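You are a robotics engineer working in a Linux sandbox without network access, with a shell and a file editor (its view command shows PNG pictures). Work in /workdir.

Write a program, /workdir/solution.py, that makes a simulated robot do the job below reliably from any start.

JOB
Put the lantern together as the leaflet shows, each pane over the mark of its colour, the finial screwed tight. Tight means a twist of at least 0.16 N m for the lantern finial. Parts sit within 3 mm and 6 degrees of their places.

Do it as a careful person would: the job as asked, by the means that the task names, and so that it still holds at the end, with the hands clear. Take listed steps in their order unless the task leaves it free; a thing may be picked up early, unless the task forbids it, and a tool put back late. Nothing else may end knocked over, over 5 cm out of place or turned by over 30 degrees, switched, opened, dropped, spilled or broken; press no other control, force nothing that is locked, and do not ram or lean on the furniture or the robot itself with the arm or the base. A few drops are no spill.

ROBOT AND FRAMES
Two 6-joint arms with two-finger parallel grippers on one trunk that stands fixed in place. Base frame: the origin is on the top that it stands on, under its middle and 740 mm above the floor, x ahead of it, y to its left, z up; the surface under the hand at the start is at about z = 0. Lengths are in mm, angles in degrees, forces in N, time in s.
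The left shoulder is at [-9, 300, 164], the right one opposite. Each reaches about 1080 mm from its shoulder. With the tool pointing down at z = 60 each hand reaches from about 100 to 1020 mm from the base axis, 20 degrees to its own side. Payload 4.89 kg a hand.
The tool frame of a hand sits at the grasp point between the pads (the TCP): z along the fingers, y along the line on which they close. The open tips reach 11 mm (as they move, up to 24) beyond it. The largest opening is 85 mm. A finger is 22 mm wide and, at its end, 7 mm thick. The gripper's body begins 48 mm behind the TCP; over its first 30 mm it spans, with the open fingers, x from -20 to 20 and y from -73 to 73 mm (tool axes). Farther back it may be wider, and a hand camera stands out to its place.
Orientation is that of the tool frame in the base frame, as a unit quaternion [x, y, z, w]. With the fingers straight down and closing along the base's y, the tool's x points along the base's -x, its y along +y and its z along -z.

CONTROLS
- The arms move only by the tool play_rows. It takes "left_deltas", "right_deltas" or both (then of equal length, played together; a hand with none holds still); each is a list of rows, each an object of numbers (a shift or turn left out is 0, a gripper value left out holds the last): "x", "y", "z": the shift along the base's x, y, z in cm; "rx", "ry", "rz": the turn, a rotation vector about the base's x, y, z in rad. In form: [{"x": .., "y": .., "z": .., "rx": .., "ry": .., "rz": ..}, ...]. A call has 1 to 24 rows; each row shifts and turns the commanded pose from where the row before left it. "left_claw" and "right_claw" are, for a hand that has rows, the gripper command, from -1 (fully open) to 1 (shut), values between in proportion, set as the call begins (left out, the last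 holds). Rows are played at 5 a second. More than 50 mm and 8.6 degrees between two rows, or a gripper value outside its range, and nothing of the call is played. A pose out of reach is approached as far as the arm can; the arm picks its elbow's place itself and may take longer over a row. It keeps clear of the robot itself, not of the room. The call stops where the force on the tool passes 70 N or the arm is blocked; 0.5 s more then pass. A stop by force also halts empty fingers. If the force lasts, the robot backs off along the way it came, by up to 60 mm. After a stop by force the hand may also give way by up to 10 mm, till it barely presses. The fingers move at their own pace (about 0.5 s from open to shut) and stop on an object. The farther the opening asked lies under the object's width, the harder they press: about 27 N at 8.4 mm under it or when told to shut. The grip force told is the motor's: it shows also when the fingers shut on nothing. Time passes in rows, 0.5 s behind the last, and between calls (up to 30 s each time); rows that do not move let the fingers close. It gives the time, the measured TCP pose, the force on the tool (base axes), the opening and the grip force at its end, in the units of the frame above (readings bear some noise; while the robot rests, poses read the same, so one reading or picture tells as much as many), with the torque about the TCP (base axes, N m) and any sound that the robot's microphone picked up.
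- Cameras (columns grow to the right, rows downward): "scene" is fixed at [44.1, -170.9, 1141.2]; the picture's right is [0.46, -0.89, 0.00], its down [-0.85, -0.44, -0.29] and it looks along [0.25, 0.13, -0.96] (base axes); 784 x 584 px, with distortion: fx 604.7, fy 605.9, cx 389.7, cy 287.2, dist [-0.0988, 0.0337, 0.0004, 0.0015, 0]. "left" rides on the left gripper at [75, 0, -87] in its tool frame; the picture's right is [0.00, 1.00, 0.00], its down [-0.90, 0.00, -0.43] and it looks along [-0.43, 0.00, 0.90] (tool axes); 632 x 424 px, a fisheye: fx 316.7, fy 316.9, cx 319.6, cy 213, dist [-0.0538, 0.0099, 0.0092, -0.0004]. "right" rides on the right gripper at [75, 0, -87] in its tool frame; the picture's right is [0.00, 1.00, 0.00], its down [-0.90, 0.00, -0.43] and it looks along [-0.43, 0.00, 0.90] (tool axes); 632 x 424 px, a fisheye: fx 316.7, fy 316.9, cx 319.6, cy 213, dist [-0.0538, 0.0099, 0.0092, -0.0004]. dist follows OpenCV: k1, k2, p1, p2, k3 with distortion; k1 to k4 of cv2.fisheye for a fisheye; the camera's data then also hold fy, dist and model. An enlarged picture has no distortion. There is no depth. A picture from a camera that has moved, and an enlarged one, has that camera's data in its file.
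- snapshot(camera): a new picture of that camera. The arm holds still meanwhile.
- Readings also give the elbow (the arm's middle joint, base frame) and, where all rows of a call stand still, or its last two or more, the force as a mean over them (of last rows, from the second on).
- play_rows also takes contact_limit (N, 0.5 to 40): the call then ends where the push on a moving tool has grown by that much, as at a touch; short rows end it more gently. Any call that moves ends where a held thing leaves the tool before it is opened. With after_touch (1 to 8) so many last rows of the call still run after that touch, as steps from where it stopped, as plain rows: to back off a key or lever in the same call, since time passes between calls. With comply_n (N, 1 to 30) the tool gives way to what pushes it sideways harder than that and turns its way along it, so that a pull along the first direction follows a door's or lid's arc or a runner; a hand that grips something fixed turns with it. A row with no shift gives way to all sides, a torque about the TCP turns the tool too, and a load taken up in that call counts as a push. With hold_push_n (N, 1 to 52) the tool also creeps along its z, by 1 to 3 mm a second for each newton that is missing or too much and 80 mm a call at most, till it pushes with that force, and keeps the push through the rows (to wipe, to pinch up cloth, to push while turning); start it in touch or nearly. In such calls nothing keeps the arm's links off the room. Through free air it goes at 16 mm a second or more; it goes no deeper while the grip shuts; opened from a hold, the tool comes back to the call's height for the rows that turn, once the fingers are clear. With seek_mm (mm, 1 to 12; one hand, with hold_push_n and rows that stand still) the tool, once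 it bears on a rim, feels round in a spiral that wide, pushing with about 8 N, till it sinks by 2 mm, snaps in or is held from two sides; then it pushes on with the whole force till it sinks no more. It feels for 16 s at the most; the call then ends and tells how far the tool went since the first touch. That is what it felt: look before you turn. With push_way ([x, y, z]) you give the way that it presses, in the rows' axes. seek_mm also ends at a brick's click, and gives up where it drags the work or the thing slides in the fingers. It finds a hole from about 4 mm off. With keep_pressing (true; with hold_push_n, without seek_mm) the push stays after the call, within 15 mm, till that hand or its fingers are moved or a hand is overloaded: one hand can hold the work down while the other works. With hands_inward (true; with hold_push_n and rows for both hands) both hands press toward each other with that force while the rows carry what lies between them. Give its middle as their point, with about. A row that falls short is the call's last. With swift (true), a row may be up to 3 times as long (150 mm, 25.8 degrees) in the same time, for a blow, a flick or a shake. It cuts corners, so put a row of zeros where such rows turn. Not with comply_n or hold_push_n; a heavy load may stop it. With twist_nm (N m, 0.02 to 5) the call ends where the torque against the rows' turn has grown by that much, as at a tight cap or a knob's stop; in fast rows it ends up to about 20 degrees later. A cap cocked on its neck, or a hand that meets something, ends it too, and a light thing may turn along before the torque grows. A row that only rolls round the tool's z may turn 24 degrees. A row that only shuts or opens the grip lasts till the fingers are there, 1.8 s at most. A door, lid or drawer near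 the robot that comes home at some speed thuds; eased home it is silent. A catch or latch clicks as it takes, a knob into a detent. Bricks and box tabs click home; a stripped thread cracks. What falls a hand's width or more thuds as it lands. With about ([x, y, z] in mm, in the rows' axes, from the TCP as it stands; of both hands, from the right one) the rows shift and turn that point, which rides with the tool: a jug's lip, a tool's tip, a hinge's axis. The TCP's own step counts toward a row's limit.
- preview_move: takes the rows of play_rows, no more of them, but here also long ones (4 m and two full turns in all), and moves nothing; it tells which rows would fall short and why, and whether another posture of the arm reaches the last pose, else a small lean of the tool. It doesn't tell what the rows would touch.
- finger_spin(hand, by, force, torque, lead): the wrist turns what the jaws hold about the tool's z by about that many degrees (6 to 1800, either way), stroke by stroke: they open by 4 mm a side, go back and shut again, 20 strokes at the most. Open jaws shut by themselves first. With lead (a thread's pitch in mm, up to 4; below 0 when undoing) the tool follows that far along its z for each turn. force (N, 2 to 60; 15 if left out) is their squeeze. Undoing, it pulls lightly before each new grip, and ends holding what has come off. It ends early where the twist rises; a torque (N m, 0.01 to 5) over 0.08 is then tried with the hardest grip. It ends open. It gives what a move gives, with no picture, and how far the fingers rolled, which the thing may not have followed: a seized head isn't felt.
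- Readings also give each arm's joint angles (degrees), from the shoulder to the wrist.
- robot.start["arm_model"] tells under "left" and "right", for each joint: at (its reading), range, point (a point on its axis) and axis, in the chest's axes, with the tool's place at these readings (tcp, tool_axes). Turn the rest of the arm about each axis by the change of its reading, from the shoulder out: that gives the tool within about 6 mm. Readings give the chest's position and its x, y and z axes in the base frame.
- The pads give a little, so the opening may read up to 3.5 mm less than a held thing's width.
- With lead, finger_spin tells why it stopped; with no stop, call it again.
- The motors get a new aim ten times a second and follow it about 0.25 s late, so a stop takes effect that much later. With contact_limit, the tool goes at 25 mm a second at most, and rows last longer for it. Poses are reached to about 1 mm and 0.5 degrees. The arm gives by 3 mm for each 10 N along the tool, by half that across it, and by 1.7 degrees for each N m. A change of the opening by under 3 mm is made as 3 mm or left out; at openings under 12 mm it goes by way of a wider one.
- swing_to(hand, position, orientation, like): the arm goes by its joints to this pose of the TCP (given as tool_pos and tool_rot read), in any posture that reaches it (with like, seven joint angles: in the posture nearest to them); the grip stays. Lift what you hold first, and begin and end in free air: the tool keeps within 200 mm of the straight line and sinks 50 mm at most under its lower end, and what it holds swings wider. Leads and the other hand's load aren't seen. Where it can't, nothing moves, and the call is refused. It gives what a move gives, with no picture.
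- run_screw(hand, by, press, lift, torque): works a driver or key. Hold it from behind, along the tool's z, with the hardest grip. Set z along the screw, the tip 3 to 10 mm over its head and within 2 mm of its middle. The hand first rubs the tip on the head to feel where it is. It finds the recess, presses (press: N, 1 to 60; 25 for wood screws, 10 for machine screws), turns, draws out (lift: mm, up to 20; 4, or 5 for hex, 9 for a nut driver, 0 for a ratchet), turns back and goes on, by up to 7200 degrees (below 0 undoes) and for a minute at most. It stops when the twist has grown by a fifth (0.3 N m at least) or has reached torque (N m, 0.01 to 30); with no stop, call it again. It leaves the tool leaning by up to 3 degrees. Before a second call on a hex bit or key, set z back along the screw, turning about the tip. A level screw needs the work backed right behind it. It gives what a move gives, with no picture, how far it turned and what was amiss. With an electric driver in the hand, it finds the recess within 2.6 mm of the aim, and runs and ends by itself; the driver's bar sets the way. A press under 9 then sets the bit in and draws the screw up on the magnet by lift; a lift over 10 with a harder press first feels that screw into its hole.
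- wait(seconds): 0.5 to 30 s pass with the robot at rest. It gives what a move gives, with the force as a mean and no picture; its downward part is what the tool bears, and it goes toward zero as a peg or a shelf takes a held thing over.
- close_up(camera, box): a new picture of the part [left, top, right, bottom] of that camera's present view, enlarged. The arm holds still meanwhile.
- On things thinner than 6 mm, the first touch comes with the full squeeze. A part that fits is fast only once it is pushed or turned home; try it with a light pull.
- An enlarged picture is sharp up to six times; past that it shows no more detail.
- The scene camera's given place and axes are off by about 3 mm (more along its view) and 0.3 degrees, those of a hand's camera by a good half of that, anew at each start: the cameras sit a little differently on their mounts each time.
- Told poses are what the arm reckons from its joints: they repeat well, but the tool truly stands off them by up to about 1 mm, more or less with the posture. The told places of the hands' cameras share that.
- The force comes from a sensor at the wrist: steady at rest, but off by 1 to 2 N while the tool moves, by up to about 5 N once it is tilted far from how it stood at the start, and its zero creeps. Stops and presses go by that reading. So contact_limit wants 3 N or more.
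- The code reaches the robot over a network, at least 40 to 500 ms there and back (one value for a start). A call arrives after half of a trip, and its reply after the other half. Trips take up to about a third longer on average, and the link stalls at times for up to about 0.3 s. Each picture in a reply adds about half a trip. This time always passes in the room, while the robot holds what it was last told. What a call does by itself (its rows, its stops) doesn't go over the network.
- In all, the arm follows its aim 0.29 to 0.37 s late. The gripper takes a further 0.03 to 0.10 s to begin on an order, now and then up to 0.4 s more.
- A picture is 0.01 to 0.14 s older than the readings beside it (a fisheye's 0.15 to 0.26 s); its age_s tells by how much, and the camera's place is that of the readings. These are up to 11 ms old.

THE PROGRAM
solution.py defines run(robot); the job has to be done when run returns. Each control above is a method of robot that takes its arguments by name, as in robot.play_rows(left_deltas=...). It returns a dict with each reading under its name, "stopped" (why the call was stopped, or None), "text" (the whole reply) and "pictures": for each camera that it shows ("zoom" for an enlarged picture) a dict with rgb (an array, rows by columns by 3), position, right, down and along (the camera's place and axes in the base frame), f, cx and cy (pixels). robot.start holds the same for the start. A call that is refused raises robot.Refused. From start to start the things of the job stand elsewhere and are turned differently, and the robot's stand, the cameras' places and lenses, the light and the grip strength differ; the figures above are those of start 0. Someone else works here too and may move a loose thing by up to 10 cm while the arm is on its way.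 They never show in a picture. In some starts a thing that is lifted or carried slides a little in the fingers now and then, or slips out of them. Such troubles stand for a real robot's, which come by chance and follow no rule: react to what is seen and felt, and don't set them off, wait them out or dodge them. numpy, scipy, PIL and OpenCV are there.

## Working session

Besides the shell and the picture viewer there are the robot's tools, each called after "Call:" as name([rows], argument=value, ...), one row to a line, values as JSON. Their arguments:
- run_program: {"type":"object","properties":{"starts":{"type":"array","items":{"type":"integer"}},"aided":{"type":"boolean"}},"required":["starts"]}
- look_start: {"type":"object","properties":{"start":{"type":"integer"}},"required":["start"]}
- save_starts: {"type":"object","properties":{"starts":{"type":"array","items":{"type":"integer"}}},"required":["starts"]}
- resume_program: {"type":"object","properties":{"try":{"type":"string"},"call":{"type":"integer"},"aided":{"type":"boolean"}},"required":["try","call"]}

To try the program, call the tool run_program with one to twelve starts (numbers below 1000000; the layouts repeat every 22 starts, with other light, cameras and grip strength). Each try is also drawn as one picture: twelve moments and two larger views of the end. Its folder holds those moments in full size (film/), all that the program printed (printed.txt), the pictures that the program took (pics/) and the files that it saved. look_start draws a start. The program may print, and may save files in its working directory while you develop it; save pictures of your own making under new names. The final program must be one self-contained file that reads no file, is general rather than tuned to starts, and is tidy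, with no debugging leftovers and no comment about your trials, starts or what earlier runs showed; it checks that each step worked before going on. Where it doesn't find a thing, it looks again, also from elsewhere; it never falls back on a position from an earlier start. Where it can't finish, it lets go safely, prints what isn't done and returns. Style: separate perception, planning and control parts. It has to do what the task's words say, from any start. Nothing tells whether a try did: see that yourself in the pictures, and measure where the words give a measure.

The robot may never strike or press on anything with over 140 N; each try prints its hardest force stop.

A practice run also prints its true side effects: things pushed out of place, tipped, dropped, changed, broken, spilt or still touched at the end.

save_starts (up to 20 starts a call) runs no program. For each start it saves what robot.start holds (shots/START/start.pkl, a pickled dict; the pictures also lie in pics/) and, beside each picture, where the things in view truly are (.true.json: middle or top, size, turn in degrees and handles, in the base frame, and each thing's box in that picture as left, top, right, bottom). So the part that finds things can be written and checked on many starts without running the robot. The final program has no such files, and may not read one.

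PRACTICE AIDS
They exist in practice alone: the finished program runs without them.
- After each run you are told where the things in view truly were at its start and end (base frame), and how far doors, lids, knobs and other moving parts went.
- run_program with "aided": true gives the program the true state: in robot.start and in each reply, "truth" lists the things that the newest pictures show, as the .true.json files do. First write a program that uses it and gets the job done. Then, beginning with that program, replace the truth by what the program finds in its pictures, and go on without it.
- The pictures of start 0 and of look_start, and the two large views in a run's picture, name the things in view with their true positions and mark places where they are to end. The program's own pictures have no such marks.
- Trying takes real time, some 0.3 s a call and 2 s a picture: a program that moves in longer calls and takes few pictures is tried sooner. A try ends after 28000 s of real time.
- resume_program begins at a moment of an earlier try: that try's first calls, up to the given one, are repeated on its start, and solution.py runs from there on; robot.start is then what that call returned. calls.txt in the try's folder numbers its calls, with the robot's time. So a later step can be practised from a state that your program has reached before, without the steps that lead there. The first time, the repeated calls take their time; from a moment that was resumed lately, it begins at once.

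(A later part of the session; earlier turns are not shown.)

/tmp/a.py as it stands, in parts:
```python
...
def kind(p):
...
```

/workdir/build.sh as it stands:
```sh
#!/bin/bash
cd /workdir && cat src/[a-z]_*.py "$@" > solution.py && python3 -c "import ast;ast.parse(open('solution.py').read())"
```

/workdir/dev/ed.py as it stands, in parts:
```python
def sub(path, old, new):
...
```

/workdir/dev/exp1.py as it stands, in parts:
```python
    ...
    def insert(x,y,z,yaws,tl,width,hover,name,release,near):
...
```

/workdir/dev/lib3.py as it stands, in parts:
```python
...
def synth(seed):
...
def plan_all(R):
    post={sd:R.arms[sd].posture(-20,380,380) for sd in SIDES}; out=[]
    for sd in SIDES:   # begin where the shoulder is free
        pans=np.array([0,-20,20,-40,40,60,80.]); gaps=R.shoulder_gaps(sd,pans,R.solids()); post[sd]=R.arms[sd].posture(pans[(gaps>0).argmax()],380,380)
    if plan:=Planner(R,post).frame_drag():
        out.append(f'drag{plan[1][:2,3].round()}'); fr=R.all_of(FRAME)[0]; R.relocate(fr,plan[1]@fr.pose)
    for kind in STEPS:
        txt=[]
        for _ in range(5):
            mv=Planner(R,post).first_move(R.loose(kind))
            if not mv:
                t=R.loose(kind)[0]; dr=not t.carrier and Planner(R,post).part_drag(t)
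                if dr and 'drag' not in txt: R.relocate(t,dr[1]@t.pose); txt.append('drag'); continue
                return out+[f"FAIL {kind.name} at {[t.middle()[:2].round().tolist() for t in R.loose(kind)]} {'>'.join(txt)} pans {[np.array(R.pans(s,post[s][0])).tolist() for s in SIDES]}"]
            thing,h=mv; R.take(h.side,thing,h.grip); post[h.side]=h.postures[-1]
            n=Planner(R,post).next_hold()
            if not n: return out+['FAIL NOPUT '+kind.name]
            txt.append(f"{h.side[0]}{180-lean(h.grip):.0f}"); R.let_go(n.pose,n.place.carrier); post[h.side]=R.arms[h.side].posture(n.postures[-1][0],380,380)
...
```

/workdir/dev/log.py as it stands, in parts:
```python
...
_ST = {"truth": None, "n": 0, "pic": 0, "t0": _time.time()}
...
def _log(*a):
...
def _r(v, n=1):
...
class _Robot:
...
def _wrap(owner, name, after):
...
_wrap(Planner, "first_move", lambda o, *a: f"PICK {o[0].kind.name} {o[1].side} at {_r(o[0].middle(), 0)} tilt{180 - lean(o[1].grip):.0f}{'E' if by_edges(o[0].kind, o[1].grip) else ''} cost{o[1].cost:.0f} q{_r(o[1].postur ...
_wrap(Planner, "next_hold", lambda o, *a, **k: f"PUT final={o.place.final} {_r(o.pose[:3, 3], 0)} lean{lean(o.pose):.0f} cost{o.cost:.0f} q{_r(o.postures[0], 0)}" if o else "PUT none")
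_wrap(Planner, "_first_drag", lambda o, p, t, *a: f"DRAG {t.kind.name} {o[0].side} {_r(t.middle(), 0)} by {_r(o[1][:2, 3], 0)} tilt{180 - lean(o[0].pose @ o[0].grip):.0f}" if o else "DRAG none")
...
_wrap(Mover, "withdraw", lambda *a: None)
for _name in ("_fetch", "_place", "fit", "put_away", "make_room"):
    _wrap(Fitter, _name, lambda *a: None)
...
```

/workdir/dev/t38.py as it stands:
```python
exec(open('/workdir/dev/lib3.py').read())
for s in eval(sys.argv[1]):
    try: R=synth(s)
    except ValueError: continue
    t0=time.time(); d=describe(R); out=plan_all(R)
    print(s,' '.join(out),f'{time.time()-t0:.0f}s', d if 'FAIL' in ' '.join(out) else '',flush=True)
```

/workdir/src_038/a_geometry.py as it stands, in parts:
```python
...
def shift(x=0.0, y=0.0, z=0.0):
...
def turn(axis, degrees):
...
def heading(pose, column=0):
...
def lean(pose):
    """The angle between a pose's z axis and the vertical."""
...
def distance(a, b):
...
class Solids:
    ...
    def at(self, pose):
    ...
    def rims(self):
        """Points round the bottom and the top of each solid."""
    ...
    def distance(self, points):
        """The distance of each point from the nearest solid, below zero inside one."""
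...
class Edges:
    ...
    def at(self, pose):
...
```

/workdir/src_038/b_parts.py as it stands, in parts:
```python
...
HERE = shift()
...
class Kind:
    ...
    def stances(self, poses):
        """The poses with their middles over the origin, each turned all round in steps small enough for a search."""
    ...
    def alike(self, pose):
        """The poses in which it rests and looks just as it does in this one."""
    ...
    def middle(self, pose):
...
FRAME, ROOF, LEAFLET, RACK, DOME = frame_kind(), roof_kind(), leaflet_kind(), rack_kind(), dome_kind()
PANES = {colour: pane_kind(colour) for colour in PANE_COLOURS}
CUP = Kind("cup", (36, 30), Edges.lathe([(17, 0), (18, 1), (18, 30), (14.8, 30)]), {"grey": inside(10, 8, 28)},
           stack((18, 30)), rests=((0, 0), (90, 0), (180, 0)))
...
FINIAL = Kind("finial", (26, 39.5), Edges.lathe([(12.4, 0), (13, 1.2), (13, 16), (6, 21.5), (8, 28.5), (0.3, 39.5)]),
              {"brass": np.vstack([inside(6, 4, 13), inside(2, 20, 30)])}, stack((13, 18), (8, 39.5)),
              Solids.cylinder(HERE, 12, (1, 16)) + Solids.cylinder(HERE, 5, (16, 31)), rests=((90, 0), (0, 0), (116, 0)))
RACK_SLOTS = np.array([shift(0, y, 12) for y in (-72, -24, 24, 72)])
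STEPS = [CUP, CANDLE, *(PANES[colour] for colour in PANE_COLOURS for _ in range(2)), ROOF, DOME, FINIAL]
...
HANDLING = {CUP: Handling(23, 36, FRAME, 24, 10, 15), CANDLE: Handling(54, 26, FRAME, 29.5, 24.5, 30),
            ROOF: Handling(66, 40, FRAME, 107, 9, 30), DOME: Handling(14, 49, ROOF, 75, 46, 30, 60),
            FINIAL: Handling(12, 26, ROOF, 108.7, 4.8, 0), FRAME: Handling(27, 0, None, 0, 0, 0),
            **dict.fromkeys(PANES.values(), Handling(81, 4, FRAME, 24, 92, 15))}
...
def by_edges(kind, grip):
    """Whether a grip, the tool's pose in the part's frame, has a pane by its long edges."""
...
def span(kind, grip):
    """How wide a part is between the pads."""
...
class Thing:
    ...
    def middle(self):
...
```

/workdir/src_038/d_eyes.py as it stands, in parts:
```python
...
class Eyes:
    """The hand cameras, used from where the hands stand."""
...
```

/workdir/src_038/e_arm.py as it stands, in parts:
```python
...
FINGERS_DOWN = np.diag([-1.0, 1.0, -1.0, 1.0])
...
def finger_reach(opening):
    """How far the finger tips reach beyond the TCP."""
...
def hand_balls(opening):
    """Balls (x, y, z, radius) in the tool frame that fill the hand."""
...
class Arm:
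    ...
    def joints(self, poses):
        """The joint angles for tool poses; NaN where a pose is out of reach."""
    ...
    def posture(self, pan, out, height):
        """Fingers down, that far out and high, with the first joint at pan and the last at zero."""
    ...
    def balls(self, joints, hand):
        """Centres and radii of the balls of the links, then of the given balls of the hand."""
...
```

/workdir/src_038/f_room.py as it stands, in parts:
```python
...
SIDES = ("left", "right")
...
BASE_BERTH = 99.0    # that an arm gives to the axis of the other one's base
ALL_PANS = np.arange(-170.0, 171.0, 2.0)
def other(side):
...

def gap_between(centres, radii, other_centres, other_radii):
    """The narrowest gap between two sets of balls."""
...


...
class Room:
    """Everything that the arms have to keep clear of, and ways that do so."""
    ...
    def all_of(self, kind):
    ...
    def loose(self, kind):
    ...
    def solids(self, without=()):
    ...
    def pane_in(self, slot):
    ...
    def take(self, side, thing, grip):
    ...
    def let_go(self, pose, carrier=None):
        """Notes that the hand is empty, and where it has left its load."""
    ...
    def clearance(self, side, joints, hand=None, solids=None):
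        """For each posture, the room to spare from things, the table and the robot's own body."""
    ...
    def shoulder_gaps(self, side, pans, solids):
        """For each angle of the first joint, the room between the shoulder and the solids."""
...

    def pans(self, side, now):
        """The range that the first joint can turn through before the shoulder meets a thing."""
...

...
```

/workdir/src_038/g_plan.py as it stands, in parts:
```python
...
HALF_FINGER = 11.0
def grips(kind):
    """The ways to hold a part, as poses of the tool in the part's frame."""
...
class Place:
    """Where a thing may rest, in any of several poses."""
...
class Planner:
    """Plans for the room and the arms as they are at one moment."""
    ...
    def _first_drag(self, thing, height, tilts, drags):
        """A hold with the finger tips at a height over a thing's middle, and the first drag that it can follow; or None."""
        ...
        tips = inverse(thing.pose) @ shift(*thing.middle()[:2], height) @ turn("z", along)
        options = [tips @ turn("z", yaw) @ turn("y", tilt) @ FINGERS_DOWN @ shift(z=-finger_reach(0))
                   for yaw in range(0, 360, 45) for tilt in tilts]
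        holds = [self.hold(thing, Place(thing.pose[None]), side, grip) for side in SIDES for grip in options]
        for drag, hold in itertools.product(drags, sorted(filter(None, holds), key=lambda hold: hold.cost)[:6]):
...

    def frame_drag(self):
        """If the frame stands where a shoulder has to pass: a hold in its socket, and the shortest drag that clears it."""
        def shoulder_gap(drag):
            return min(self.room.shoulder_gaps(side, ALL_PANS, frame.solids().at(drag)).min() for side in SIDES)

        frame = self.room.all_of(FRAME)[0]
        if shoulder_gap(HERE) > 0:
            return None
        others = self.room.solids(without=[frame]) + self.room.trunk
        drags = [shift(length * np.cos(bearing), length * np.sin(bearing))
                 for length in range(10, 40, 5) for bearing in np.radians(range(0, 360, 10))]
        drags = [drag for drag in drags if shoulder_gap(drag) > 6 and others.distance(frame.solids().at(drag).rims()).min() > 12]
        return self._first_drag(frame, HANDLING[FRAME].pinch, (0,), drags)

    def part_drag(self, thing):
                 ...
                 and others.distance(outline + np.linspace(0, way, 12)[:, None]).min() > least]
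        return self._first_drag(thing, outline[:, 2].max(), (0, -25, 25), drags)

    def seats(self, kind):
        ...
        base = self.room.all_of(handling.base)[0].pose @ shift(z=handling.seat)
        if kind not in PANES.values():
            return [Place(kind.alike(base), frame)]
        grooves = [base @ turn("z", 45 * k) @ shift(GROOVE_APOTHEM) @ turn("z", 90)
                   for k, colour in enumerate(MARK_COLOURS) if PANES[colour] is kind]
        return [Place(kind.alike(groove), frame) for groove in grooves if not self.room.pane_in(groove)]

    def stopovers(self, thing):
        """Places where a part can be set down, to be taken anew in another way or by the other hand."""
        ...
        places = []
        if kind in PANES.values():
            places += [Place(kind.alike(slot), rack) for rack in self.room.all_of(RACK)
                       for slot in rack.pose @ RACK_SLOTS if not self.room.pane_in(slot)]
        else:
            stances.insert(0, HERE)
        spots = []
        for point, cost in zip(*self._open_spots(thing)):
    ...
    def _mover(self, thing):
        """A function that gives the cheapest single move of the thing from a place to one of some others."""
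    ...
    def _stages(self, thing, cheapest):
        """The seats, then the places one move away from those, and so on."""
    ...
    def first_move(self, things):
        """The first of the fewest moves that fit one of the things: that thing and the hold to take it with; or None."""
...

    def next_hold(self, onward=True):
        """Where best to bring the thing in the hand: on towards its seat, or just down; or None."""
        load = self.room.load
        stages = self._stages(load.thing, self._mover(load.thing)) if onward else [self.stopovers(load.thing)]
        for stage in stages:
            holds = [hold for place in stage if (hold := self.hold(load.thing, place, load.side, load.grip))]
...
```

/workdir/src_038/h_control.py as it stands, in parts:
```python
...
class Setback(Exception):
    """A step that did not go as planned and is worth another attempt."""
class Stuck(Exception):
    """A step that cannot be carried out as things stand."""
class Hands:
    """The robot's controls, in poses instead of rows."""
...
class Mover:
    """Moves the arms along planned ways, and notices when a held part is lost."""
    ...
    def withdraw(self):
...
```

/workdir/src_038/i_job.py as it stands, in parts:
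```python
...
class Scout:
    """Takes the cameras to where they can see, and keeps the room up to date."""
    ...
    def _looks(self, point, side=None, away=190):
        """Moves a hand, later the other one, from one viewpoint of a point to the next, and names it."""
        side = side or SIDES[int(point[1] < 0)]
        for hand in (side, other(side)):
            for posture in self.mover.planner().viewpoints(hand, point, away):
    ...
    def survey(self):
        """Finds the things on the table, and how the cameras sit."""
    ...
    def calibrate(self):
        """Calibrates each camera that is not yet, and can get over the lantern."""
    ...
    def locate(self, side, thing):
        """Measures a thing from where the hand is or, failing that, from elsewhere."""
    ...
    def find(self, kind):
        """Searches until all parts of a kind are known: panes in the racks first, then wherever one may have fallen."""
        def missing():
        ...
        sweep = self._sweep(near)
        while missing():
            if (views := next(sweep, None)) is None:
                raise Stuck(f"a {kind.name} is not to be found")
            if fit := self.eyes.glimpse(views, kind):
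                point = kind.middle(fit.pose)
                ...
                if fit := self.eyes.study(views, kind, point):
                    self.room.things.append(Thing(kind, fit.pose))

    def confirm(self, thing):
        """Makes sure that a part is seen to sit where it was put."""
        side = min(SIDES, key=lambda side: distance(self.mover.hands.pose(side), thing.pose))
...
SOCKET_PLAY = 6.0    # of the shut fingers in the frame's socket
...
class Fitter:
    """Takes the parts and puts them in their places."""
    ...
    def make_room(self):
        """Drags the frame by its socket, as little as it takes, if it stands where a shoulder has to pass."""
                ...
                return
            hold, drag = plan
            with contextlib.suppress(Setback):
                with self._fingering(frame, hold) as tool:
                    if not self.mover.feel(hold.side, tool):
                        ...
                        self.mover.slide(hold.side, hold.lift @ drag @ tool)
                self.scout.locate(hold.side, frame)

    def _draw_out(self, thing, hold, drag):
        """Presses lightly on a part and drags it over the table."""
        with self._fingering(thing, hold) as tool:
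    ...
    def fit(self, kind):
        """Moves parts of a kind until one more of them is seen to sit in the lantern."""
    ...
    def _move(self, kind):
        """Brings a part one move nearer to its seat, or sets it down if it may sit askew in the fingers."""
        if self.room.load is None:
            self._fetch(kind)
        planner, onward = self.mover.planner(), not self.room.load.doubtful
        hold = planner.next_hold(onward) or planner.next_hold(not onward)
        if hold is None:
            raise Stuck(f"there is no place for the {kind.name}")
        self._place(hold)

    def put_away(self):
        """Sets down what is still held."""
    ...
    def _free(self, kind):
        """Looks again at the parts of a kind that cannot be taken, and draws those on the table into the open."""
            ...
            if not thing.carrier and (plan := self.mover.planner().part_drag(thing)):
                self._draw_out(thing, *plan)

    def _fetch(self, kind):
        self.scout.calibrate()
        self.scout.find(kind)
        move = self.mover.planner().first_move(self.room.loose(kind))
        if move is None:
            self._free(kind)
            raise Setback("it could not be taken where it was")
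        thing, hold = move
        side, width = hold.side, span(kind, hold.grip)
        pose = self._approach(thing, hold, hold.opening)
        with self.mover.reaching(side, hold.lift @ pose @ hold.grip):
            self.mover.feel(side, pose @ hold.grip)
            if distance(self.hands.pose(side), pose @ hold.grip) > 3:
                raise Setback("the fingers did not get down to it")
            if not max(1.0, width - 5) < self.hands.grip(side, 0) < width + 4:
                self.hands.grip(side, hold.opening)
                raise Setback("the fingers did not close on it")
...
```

```bash
cd /workdir; cat > /tmp/e.py <<'E'
exec(open('/workdir/dev/ed.py').read())
sub('src/f_room.py','''def gap_between(''','''def side_of(point):
    return SIDES[int(point[1] < 0)]


def gap_between(''')
sub('src/i_job.py','''        side = side or SIDES[int(point[1] < 0)]
''','''        side = side or side_of(point)
''')
sub('src/f_room.py','''    def pans(self, side, now):''','''    def shoulder_room(self, solids, sides=SIDES):
        """The room that the solids leave to the shoulders, however these turn."""
        return min(self.shoulder_gaps(side, ALL_PANS, solids).min() for side in sides)

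    def pans(self, side, now):''')
sub('src/g_plan.py','''        """If the frame stands where a shoulder has to pass: a hold in its socket, and the shortest drag that clears it."""
        def shoulder_gap(drag):
            return min(self.room.shoulder_gaps(side, ALL_PANS, frame.solids().at(drag)).min() for side in SIDES)

        frame = self.room.all_of(FRAME)[0]
        if shoulder_gap(HERE) > 0:
            return None
        others = self.room.solids(without=[frame]) + self.room.trunk
        drags = [shift(length * np.cos(bearing), length * np.sin(bearing))
                 for length in range(10, 40, 5) for bearing in np.radians(range(0, 360, 10))]
        drags = [drag for drag in drags if shoulder_gap(drag) > 6 and others.distance(frame.solids().at(drag).rims()).min() > 12]
        return self._first_drag(frame, HANDLING[FRAME].pinch, (0,), drags)
''','''        """If the lantern would block a shoulder: a hold in the frame's socket, and the shortest drag that clears it."""
        frame = self.room.all_of(FRAME)[0]
        others = self.room.solids(without=[frame]) + self.room.trunk
        drags = [shift(length * np.cos(bearing), length * np.sin(bearing))
                 for length in range(10, 50, 5) for bearing in np.radians(range(0, 360, 10))]
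        for body in (frame.solids() + ROOF.solids.at(frame.pose @ shift(z=HANDLING[ROOF].seat)), frame.solids()):
            if self.room.shoulder_room(body) > 0:
                return None
            clearing = [drag for drag in drags if self.room.shoulder_room(body.at(drag)) > 6
                        and others.distance(frame.solids().at(drag).rims()).min() > 12]
            if plan := self._first_drag(frame, HANDLING[FRAME].pinch, (0,), clearing):
                return plan
        return None
''')
sub('src/g_plan.py','''    def stopovers(self, thing):''','''    def stopovers(self, thing, in_racks=True):''')
sub('src/g_plan.py','''        if kind in PANES.values():
            places += [Place(kind.alike(slot), rack) for rack in self.room.all_of(RACK)
                       for slot in rack.pose @ RACK_SLOTS if not self.room.pane_in(slot)]
        else:
            stances.insert(0, HERE)
''','''        if kind not in PANES.values():
            stances.insert(0, HERE)
        elif in_racks:
            places += [Place(kind.alike(slot), rack) for rack in self.room.all_of(RACK)
                       for slot in rack.pose @ RACK_SLOTS if not self.room.pane_in(slot)]
''')
sub('src/g_plan.py','''    def next_hold(self, onward=True):
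        """Where best to bring the thing in the hand: on towards its seat, or just down; or None."""
        load = self.room.load
        stages = self._stages(load.thing, self._mover(load.thing)) if onward else [self.stopovers(load.thing)]
''','''    def clearing_move(self, things):
        """A pane that blocks a shoulder on the side of the things, and a hold to lay it on the table with; or None."""
        sides = {side_of(thing.middle()) for thing in things} or SIDES
        panes = [pane for kind in PANES.values() for pane in self.room.loose(kind)]
        for pane in sorted(panes, key=lambda pane: abs(pane.middle()[1])):
            if self.room.shoulder_room(pane.solids(), sides) < 0:
                if move := self._mover(pane)(Place(pane.kind.alike(pane.pose)), self.stopovers(pane, in_racks=False)):
                    return pane, move[1]
        return None

    def next_hold(self, onward=True, in_racks=True):
        """Where best to bring the thing in the hand: on towards its seat, or just down; or None."""
        load = self.room.load
        stages = self._stages(load.thing, self._mover(load.thing)) if onward else [self.stopovers(load.thing, in_racks)]
''')
sub('src/i_job.py','''        """Searches until all parts of a kind are known: panes in the racks first, then wherever one may have fallen."""''',
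'''        """Searches for the missing parts of a kind, in the racks and wherever one may have fallen; tells if it has all."""''')
sub('src/i_job.py','''        while missing():
            if (views := next(sweep, None)) is None:
                raise Stuck(f"a {kind.name} is not to be found")
            if fit''','''        while missing() and (views := next(sweep, None)):
            if fit''')
sub('src/i_job.py','''                    self.room.things.append(Thing(kind, fit.pose))

    def confirm''','''                    self.room.things.append(Thing(kind, fit.pose))
        return not missing()

    def confirm''')
sub('src/i_job.py','''        """Brings a part one move nearer to its seat, or sets it down if it may sit askew in the fingers."""
        if self.room.load is None:
            self._fetch(kind)
        planner, onward = self.mover.planner(), not self.room.load.doubtful
        hold = planner.next_hold(onward) or planner.next_hold(not onward)
        if hold is None:
            raise Stuck(f"there is no place for the {kind.name}")
''','''        """Brings a part one move nearer to its seat; sets down one that is in the way, or may sit askew in the fingers."""
        if self.room.load is None:
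            self._take(*self._choose(kind))
        planner, load = self.mover.planner(), self.room.load
        if load.thing.kind is kind:
            hold = planner.next_hold(onward=not load.doubtful) or planner.next_hold(onward=load.doubtful)
        else:
            hold = planner.next_hold(onward=False, in_racks=False)
        if hold is None:
            raise Stuck(f"there is no place for the {load.thing.kind.name}")
''')
sub('src/i_job.py','''                self._draw_out(thing, *plan)

    def _fetch(self, kind):
        self.scout.calibrate()
        self.scout.find(kind)
        move = self.mover.planner().first_move(self.room.loose(kind))
        if move is None:
            self._free(kind)
            raise Setback("it could not be taken where it was")
        thing, hold = move
        side, width = hold.side, span(kind, hold.grip)
''','''                self._draw_out(thing, *plan)
                raise Setback("it could not be taken where it was")

    def _choose(self, kind):
        """A part of a kind or, failing that, a pane that may keep an arm from it; and the hold to take it with."""
        self.scout.calibrate()
        found = self.scout.find(kind)
        if move := self.mover.planner().first_move(self.room.loose(kind)):
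            return move
        self._free(kind)
        planner, things = self.mover.planner(), self.room.loose(kind)
        if move := planner.first_move(things) or planner.clearing_move(things):
            return move
        raise Setback("it cannot be taken where it is") if found else Stuck(f"a {kind.name} is not to be found")

    def _take(self, thing, hold):
        side, width = hold.side, span(thing.kind, hold.grip)
''')
E
python3 /tmp/e.py && sed -i 's/for _name in ("_fetch", /for _name in ("_choose", "_take", /' dev/log.py && cat >> /tmp/e2.py <<'E'
E
python3 - <<'E'
exec(open('/workdir/dev/ed.py').read())
sub('dev/log.py','_wrap(Planner, "next_hold"','''_wrap(Planner, "clearing_move", lambda o, *a: f"CLEAR {o[0].kind.name} {o[1].side} at {_r(o[0].middle(), 0)} tilt{180 - lean(o[1].grip):.0f}{'E' if by_edges(o[0].kind, o[1].grip) else ''} cost{o[1].cost:.0f}" if o else "CLEAR none")
_wrap(Planner, "next_hold"''')
sub('dev/lib3.py','for _ in range(5):','for _ in range(9):')
sub('dev/lib3.py','''                return out+[f"FAIL {kind.name}''','''                if cl:=Planner(R,post).clearing_move(R.loose(kind)):
                    thing,h=cl; R.take(h.side,thing,h.grip); post[h.side]=h.postures[-1]
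                    n=Planner(R,post).next_hold(False,False)
                    if not n: return out+['FAIL NOPUT clear']
                    txt.append(f"clear({thing.kind.name[:3]},{h.side[0]}{180-lean(h.grip):.0f}{'E'*by_edges(thing.kind,h.grip)})"); R.let_go(n.pose); post[h.side]=R.arms[h.side].posture(n.postures[-1][0],380,380); continue
                return out+[f"FAIL {kind.name}'''.replace("'E'*by_edges(thing.kind,h.grip)","'E'*int(by_edges(thing.kind,h.grip))"))
E
(python3 dev/t38.py "[85,87,90,94,113]" > /tmp/a.txt 2>&1 & python3 dev/t38.py "[103,132,155,127,129]" > /tmp/b.txt 2>&1; wait); cat /tmp/a.txt /tmp/b.txt
```

```text
85 cup:clear(yel,r45)>r40>r0 red:l30>r0 yel:r50>r0 gre:r30>r0 fin:r90>r50>r0 51s 
87 cup:r15>r0 can:clear(gre,r50E)>r40>r0 yel:l40>l0 gre:r50>l0 48s 
90 cup:clear(red,l45)>clear(blu,r40E)>clear(gre,l40)>r15>l0 red:r45>r0 gre:l40>l0 blu:r50>l0 fin:r90>r40>r0 114s 
94 cup:clear(red,r50)>clear(blu,l40E)>clear(gre,r50E)>r15>r0 red:r50>r0 gre:l50>r0 blu:r50>r0 90s 
113 drag[13.  7.] gre:r30>l0 fin:r105>r50>r0 34s 
103 cup:clear(red,r50)>clear(blu,r50)>clear(gre,r50)>r15>l0 red:r45>r0 gre:l45>l0 blu:l40>r0 fin:r90>r40>r0 126s 
132 cup:clear(yel,r50)>clear(red,l40E)>r0 red:l50>l0 yel:r40>r0 54s 
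155 cup:clear(red,r50)>clear(blu,r50)>clear(gre,l40)>r30>r0 red:r50>r0 gre:l50>r0 blu:r50>r0 fin:l90>r50>r0 126s 
127 drag[9. 3.] 12s 
129 cup:r30>l0 FAIL finial at [[123.0, -313.0]]  pans [[-158.0, 158.0], [-158.0, 158.0]] 29s fra(235,-49) lea(635,43) rac(367,-257) rac(142,178) roo(365,400) can(222,-402) dom(196,-527) cup(66,-603) fin(123,-313)
```

```bash
cd /workdir; cat > /tmp/q.py <<'E'
exec(open('/workdir/dev/lib3.py').read())
R=synth(129); print(plan_all(R))
fin=R.loose(FINIAL)[0]; print(heading(fin.pose,2), fin.middle())
post={sd:R.arms[sd].posture(-20,380,380) for sd in SIDES}
def why(side,tool,hand):
    arm=R.arms[side]; j=arm.joints(tool)
    if np.isnan(j).any(): return 'nan'
    c,r=arm.balls(j,hand); berths=np.r_[arm.LINK_BALLS[:,5],np.where(r>40,5.0,1.5)[len(arm.LINK_BALLS):]]
    s=R.solids(without=[fin]).distance(c)-berths-r
    t=(R.trunk.distance(c)-11-r); t[:5]=99
    fb=np.maximum(np.linalg.norm(c[:,:2]-R.arms[other(side)].base[:2],axis=-1)-BASE_BERTH,c[:,2]-250)-r
    return f"q{j.round()} things {s.min():.0f}@{s.argmin()} trunk {t.min():.0f}@{t.argmin()} base {fb.min():.0f}@{fb.argmin()} cl {R.clearance(side,j[None],hand,R.solids(without=[fin]))[0]:.0f}"
for side in SIDES:
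  for g in grips(FINIAL):
    p=FINIAL.alike(fin.pose)[0]
    if 180-lean(p@g)<54: print(side,round(180-lean(g)),why(side,p@g,hand_balls(35)))
tips=shift(*fin.middle()[:2],26)
for side in SIDES:
  for yaw in range(0,360,45):
    for tilt in (0,25,-25,45,-45):
        tool=tips@turn('z',yaw+heading(fin.pose,2))@turn('y',tilt)@FINGERS_DOWN@shift(z=-finger_reach(0))
        w=why(side,tool,hand_balls(35))
        if w!='nan' and not w.endswith('inf') and float(w.split()[-1])>-12: print('drag',side,yaw,tilt,w)
E
python3 /tmp/q.py
```

```text
['cup:r30>l0', 'FAIL finial at [[123.0, -313.0]]  pans [[-158.0, 158.0], [-158.0, 158.0]]']
131.60553808626972 [ 123.29723316 -312.51307352   13.        ]
left 40 q[  83.   47.  103.  195.  116. -156.] things -26@22 trunk -15@26 base -7@56 cl -26
left 40 q[ 83.  47. 103. 195. 116.  24.] things -26@22 trunk -15@26 base -7@45 cl -26
left 45 q[  82.   45.  103.  187.  113. -155.] things -32@22 trunk 1@26 base -8@56 cl -32
left 45 q[ 82.  45. 103. 187. 113.  25.] things -32@22 trunk 1@26 base -8@45 cl -32
left 50 q[  81.   43.  102.  180.  111. -153.] things -30@22 trunk 2@56 base -10@56 cl -30
left 50 q[ 81.  43. 102. 180. 111.  27.] things -30@22 trunk 2@45 base -10@45 cl -30
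left 60 q[  80.   41.   98.  165.  105. -152.] things -9@22 trunk -3@56 base -15@56 cl -15
left 60 q[ 80.  41.  98. 165. 105.  28.] things -9@22 trunk -3@45 base -15@45 cl -15
left 75 q[  77.   40.   89.  143.   97. -152.] things 13@21 trunk -8@56 base -31@58 cl -31
left 75 q[ 77.  40.  89. 143.  97.  28.] things 13@21 trunk -8@45 base -31@47 cl -31
left 90 q[  74.   44.   77.  121.   90. -154.] things 40@20 trunk -18@58 base -45@58 cl -45
left 90 q[ 74.  44.  77. 121.  90.  26.] things 40@20 trunk -18@47 base -45@47 cl -45
left 105 q[  72.   50.   63.   99.   84. -157.] things 55@19 trunk -25@58 base -52@58 cl -52
left 105 q[72. 50. 63. 99. 84. 23.] things 55@19 trunk -25@47 base -52@47 cl -52
left 120 q[  70.   60.   43.   75.   79. -161.] things 39@18 trunk -23@58 base -50@58 cl -50
left 120 q[70. 60. 43. 75. 79. 19.] things 39@18 trunk -23@47 base -50@47 cl -50
left 135 nan
left 135 nan
right 40 q[ 73.  -4. 159. 122. 131. -46.] things 117@47 trunk 5@56 base 429@28 cl -inf
right 40 q[ 73.  -4. 159. 122. 131. 134.] things 117@58 trunk 5@45 base 429@28 cl -inf
right 45 q[ 70. -11. 161. 125. 128. -53.] things 117@47 trunk 3@23 base 440@28 cl -inf
right 45 q[ 70. -11. 161. 125. 128. 127.] things 117@58 trunk 3@23 base 440@28 cl -inf
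right 50 q[ 66. -18. 163. 126. 126. -60.] things 118@47 trunk -16@23 base 453@28 cl -inf
right 50 q[ 66. -18. 163. 126. 126. 120.] things 118@58 trunk -16@23 base 453@28 cl -inf
right 60 q[ 53. -34. 167. 126. 119. -77.] things 123@47 trunk -37@23 base 485@28 cl -inf
right 60 q[ 53. -34. 167. 126. 119. 103.] things 123@58 trunk -37@23 base 485@28 cl -inf
right 75 q[  20.  -78.  168.   95.  104. -112.] things 132@47 trunk -32@23 base 531@3 cl -inf
right 75 q[ 20. -78. 168.  95. 104.  68.] things 132@58 trunk -32@23 base 531@3 cl -inf
right 90 nan
right 90 nan
right 105 nan
right 105 nan
right 120 q[-58. -71. 163.  63.  95. 171.] things 84@7 trunk -70@14 base 266@15 cl -inf
right 120 q[-58. -71. 163.  63.  95.  -9.] things 84@7 trunk -70@14 base 266@15 cl -inf
right 135 q[-54. -32. 163.  86.  94. 176.] things 127@47 trunk -19@57 base 406@15 cl -inf
right 135 q[-54. -32. 163.  86.  94.  -4.] things 127@58 trunk -19@46 base 406@15 cl -inf
drag left 45 -25 q[  66.   45.   72.  105.   68. -119.] things 47@20 trunk 10@56 base -5@56 cl -5
drag left 45 -45 q[  61.   51.   64.   88.   53. -131.] things 52@19 trunk 14@50 base 2@50 cl 2
drag left 225 25 q[ 66.  45.  72. 105.  68.  61.] things 47@20 trunk 10@45 base -5@45 cl -5
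drag left 225 45 q[61. 51. 64. 88. 53. 49.] things 52@19 trunk 14@42 base 2@42 cl 2
drag right 90 -45 q[ 23.  -6. 146.  97. 103. 167.] things 49@30 trunk 12@5 base 489@28 cl 12
drag right 135 -45 q[ 50.  -6. 148. 104. 115. 152.] things 39@30 trunk 12@5 base 379@28 cl 12
drag right 270 45 q[ 23.  -6. 146.  97. 103. -13.] things 49@30 trunk 12@5 base 489@28 cl 3
drag right 315 45 q[ 50.  -6. 148. 104. 115. -28.] things 39@30 trunk 12@5 base 379@28 cl 12
```

```bash
cd /workdir; cat > /tmp/e.py <<'E'
exec(open('/workdir/dev/ed.py').read())
sub('src/g_plan.py','''        options = [tips @ turn("z", yaw) @ turn("y", tilt) @ FINGERS_DOWN @ shift(z=-finger_reach(0))
                   for yaw in range(0, 360, 45) for tilt in tilts]
''','''        options = [tips @ turn("z", yaw) @ turn("y", tilt) @ shift(-HALF_FINGER * np.sign(tilt)) @ FINGERS_DOWN
                   @ shift(z=-finger_reach(0)) for yaw in range(0, 360, 45) for tilt in tilts]
''')
sub('src/g_plan.py','(0, -25, 25), drags)','(0, -25, 25, -45, 45), drags)')
sub('src/i_job.py','''            hold, drag = plan
            with contextlib.suppress(Setback):''','''            hold, drag = plan
            goal = drag @ frame.pose
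            with contextlib.suppress(Setback):''')
sub('src/i_job.py','''                self.scout.locate(hold.side, frame)
''','''                self.scout.locate(hold.side, frame)
                if distance(frame.pose, goal) < SOCKET_PLAY:
                    return
''')
E
python3 /tmp/e.py
cat > dev/exp12.py <<'E'


# ---- experiment: lay blocking panes aside first, drag the finial with a strongly tilted hand, then do the job
def run(robot):
    robot = _Robot(robot)
    hands, room = Hands(robot), Room(robot.start)
    mover = Mover(hands, room)
    eyes = Eyes(robot, hands, room)
    scout = Scout(eyes, mover, room)
    fitter = Fitter(scout, mover, room)
    scout.survey()
    fitter.make_room()
    plain_first, plain_drag, plain_part = Planner.first_move, Planner._first_drag, Planner.part_drag
    count = [0]

    def first_move(self, things):
        if things and things[0].kind is CUP and count[0] < 3 and self.clearing_move([]):
            return None
        return plain_first(self, things)

    plain_take, plain_clear = Fitter._take, Planner.clearing_move

    def take(self, thing, hold):
        plain_take(self, thing, hold)
        count[0] += 1

    Planner.first_move, Fitter._take = first_move, take
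    Planner.clearing_move = lambda self, things: plain_clear(self, [])
    Planner.part_drag = lambda self, thing: None if thing.kind is CUP else plain_part(self, thing)
    for kind in STEPS:
        try:
            if kind in (FINIAL, DOME):
                Planner._first_drag = lambda self, thing, height, tilts, drags: plain_drag(self, thing, height, (45, -45), drags)
                with contextlib.suppress(Setback):
                    scout.find(kind)
                    fitter._free(kind)
                Planner._first_drag = plain_drag
            fitter.fit(kind)
            _log(f"DONE {kind.name}")
        except Stuck as e:
            _log(f"FAILED {kind.name} {e}")
            print(f"FAILED {kind.name} {e}")
            fitter.put_away()
    mover.withdraw()
    _log(f"END t={_time.time() - _ST['t0']:.0f}")
E
./build.sh dev/log.py dev/exp12.py; python3 dev/t38.py "[129]"; python3 dev/t33.py 10 7; cat dev/rev.py dev/lq.sh; df -h /workdir | tail -1
```

```text
129 cup:r30>l0 fin:drag>r40>r0 36s 
10 drag right [ 22. -27.] yaw180 cup:r0 can:r0 red:l0 red:r0 yel:l0 yel:l0 gre:r0 gre:l15 blu:l0 blu:r0 roo:l0 dom:l0 fin:r50>l0 15s
7 cup:r0 can:l0 red:l0 red:r15 yel:l0 yel:l30>l0 gre:l0 gre:r15 blu:l0 blu:r15 roo:l0 dom:l0 fin:r120>l50>l0 43s
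"""Compact review of run logs: python3 dev/rev.py runs/023* ..."""
import sys,re,ast,os
import numpy as np
for d in sys.argv[1:]:
    L=open(os.path.join(d,'log.txt')).read().splitlines()
    print('=====',d,L[-1][:80])
    surveyed=False; seq=[]; nb=0
    for k,l in enumerate(L):
        n=l.split(']')[0]+']'
        m=re.search(r'err(\[[^\]]*\])',l); e=np.array(ast.literal_eval(m.group(1))) if m else None
        if 'SURVEY' in l:
            surveyed=True; print(n,'survey done; bad searches',nb); continue
        if 'PICK' in l and 'none' not in l:
            m=re.search(r'PICK (.*?) (left|right) .*tilt(\d+)',l); seq.append(f"{n}{m.group(1).replace(' pane','')}:{m.group(2)[0]}{m.group(3) if m.group(3)!='0' else ''}"); continue
        if 'PUT final=False' in l: seq[-1]+='~'; continue
        show=False
        if '!' in l or 'NO WAY' in l or 'none' in l: show=True
        if 'STOP' in l and 'torque asked' not in l: show=True
        if ' sink h' in l and float(re.search(r'h(-?[\d.]+)',l.split('sink')[1]).group(1))>2: show=True
        if 'search' in l and not surveyed or 'measure' in l or 'search' in l and 'GOOD' in l and 'measure' not in L[min(k+1,len(L)-1)]:
            if 'bad' in l:
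                nb+=1; show=surveyed and ' v0.0' not in l
            elif surveyed and e is not None and 2.2<np.abs(e[:2]).max(): show=True
            elif 'frame' in l and float(re.search(r' p([\d.]+)',l).group(1))<0.6: show=True
        if 'in_hand' in l:
            dd=np.array(ast.literal_eval(re.search(r' d(\[[^\]]*\])',l).group(1)))
            show='bad' in l or (e is not None and (np.abs(e[:2]).max()>1.7 or abs(e[2])>2.5)) or np.abs(dd).max()>2.5
        if 'confirm' in l:
            dd=np.array(ast.literal_eval(re.search(r' d(\[[^\]]*\])',l).group(1)))
            show='bad' in l or np.abs(dd).max()>2
        if show: print(l[:170])
    print(' '.join(seq))
#!/bin/bash
# only the notable lines
/workdir/dev/lg.sh "$@" | grep -v "measure.*GOOD err\[-\?[01][^,]*,-\?[01][^,]*,-\?[01]\|in_hand.*GOOD err\[-\?[01][^,]*,-\?[01][^,]*,-\?[012]\|sink h-\|sink h[01]\.\|measure frame\|fallen1\|fallen3.* bad\|^ *File\|^    \|^Traceback\|^$" | awk '/fallen3/{n=$1; if(n==p)next; p=n} {print}' | cut -c1-135
/dev/vda        252G  2.8G   79G   4% /
```

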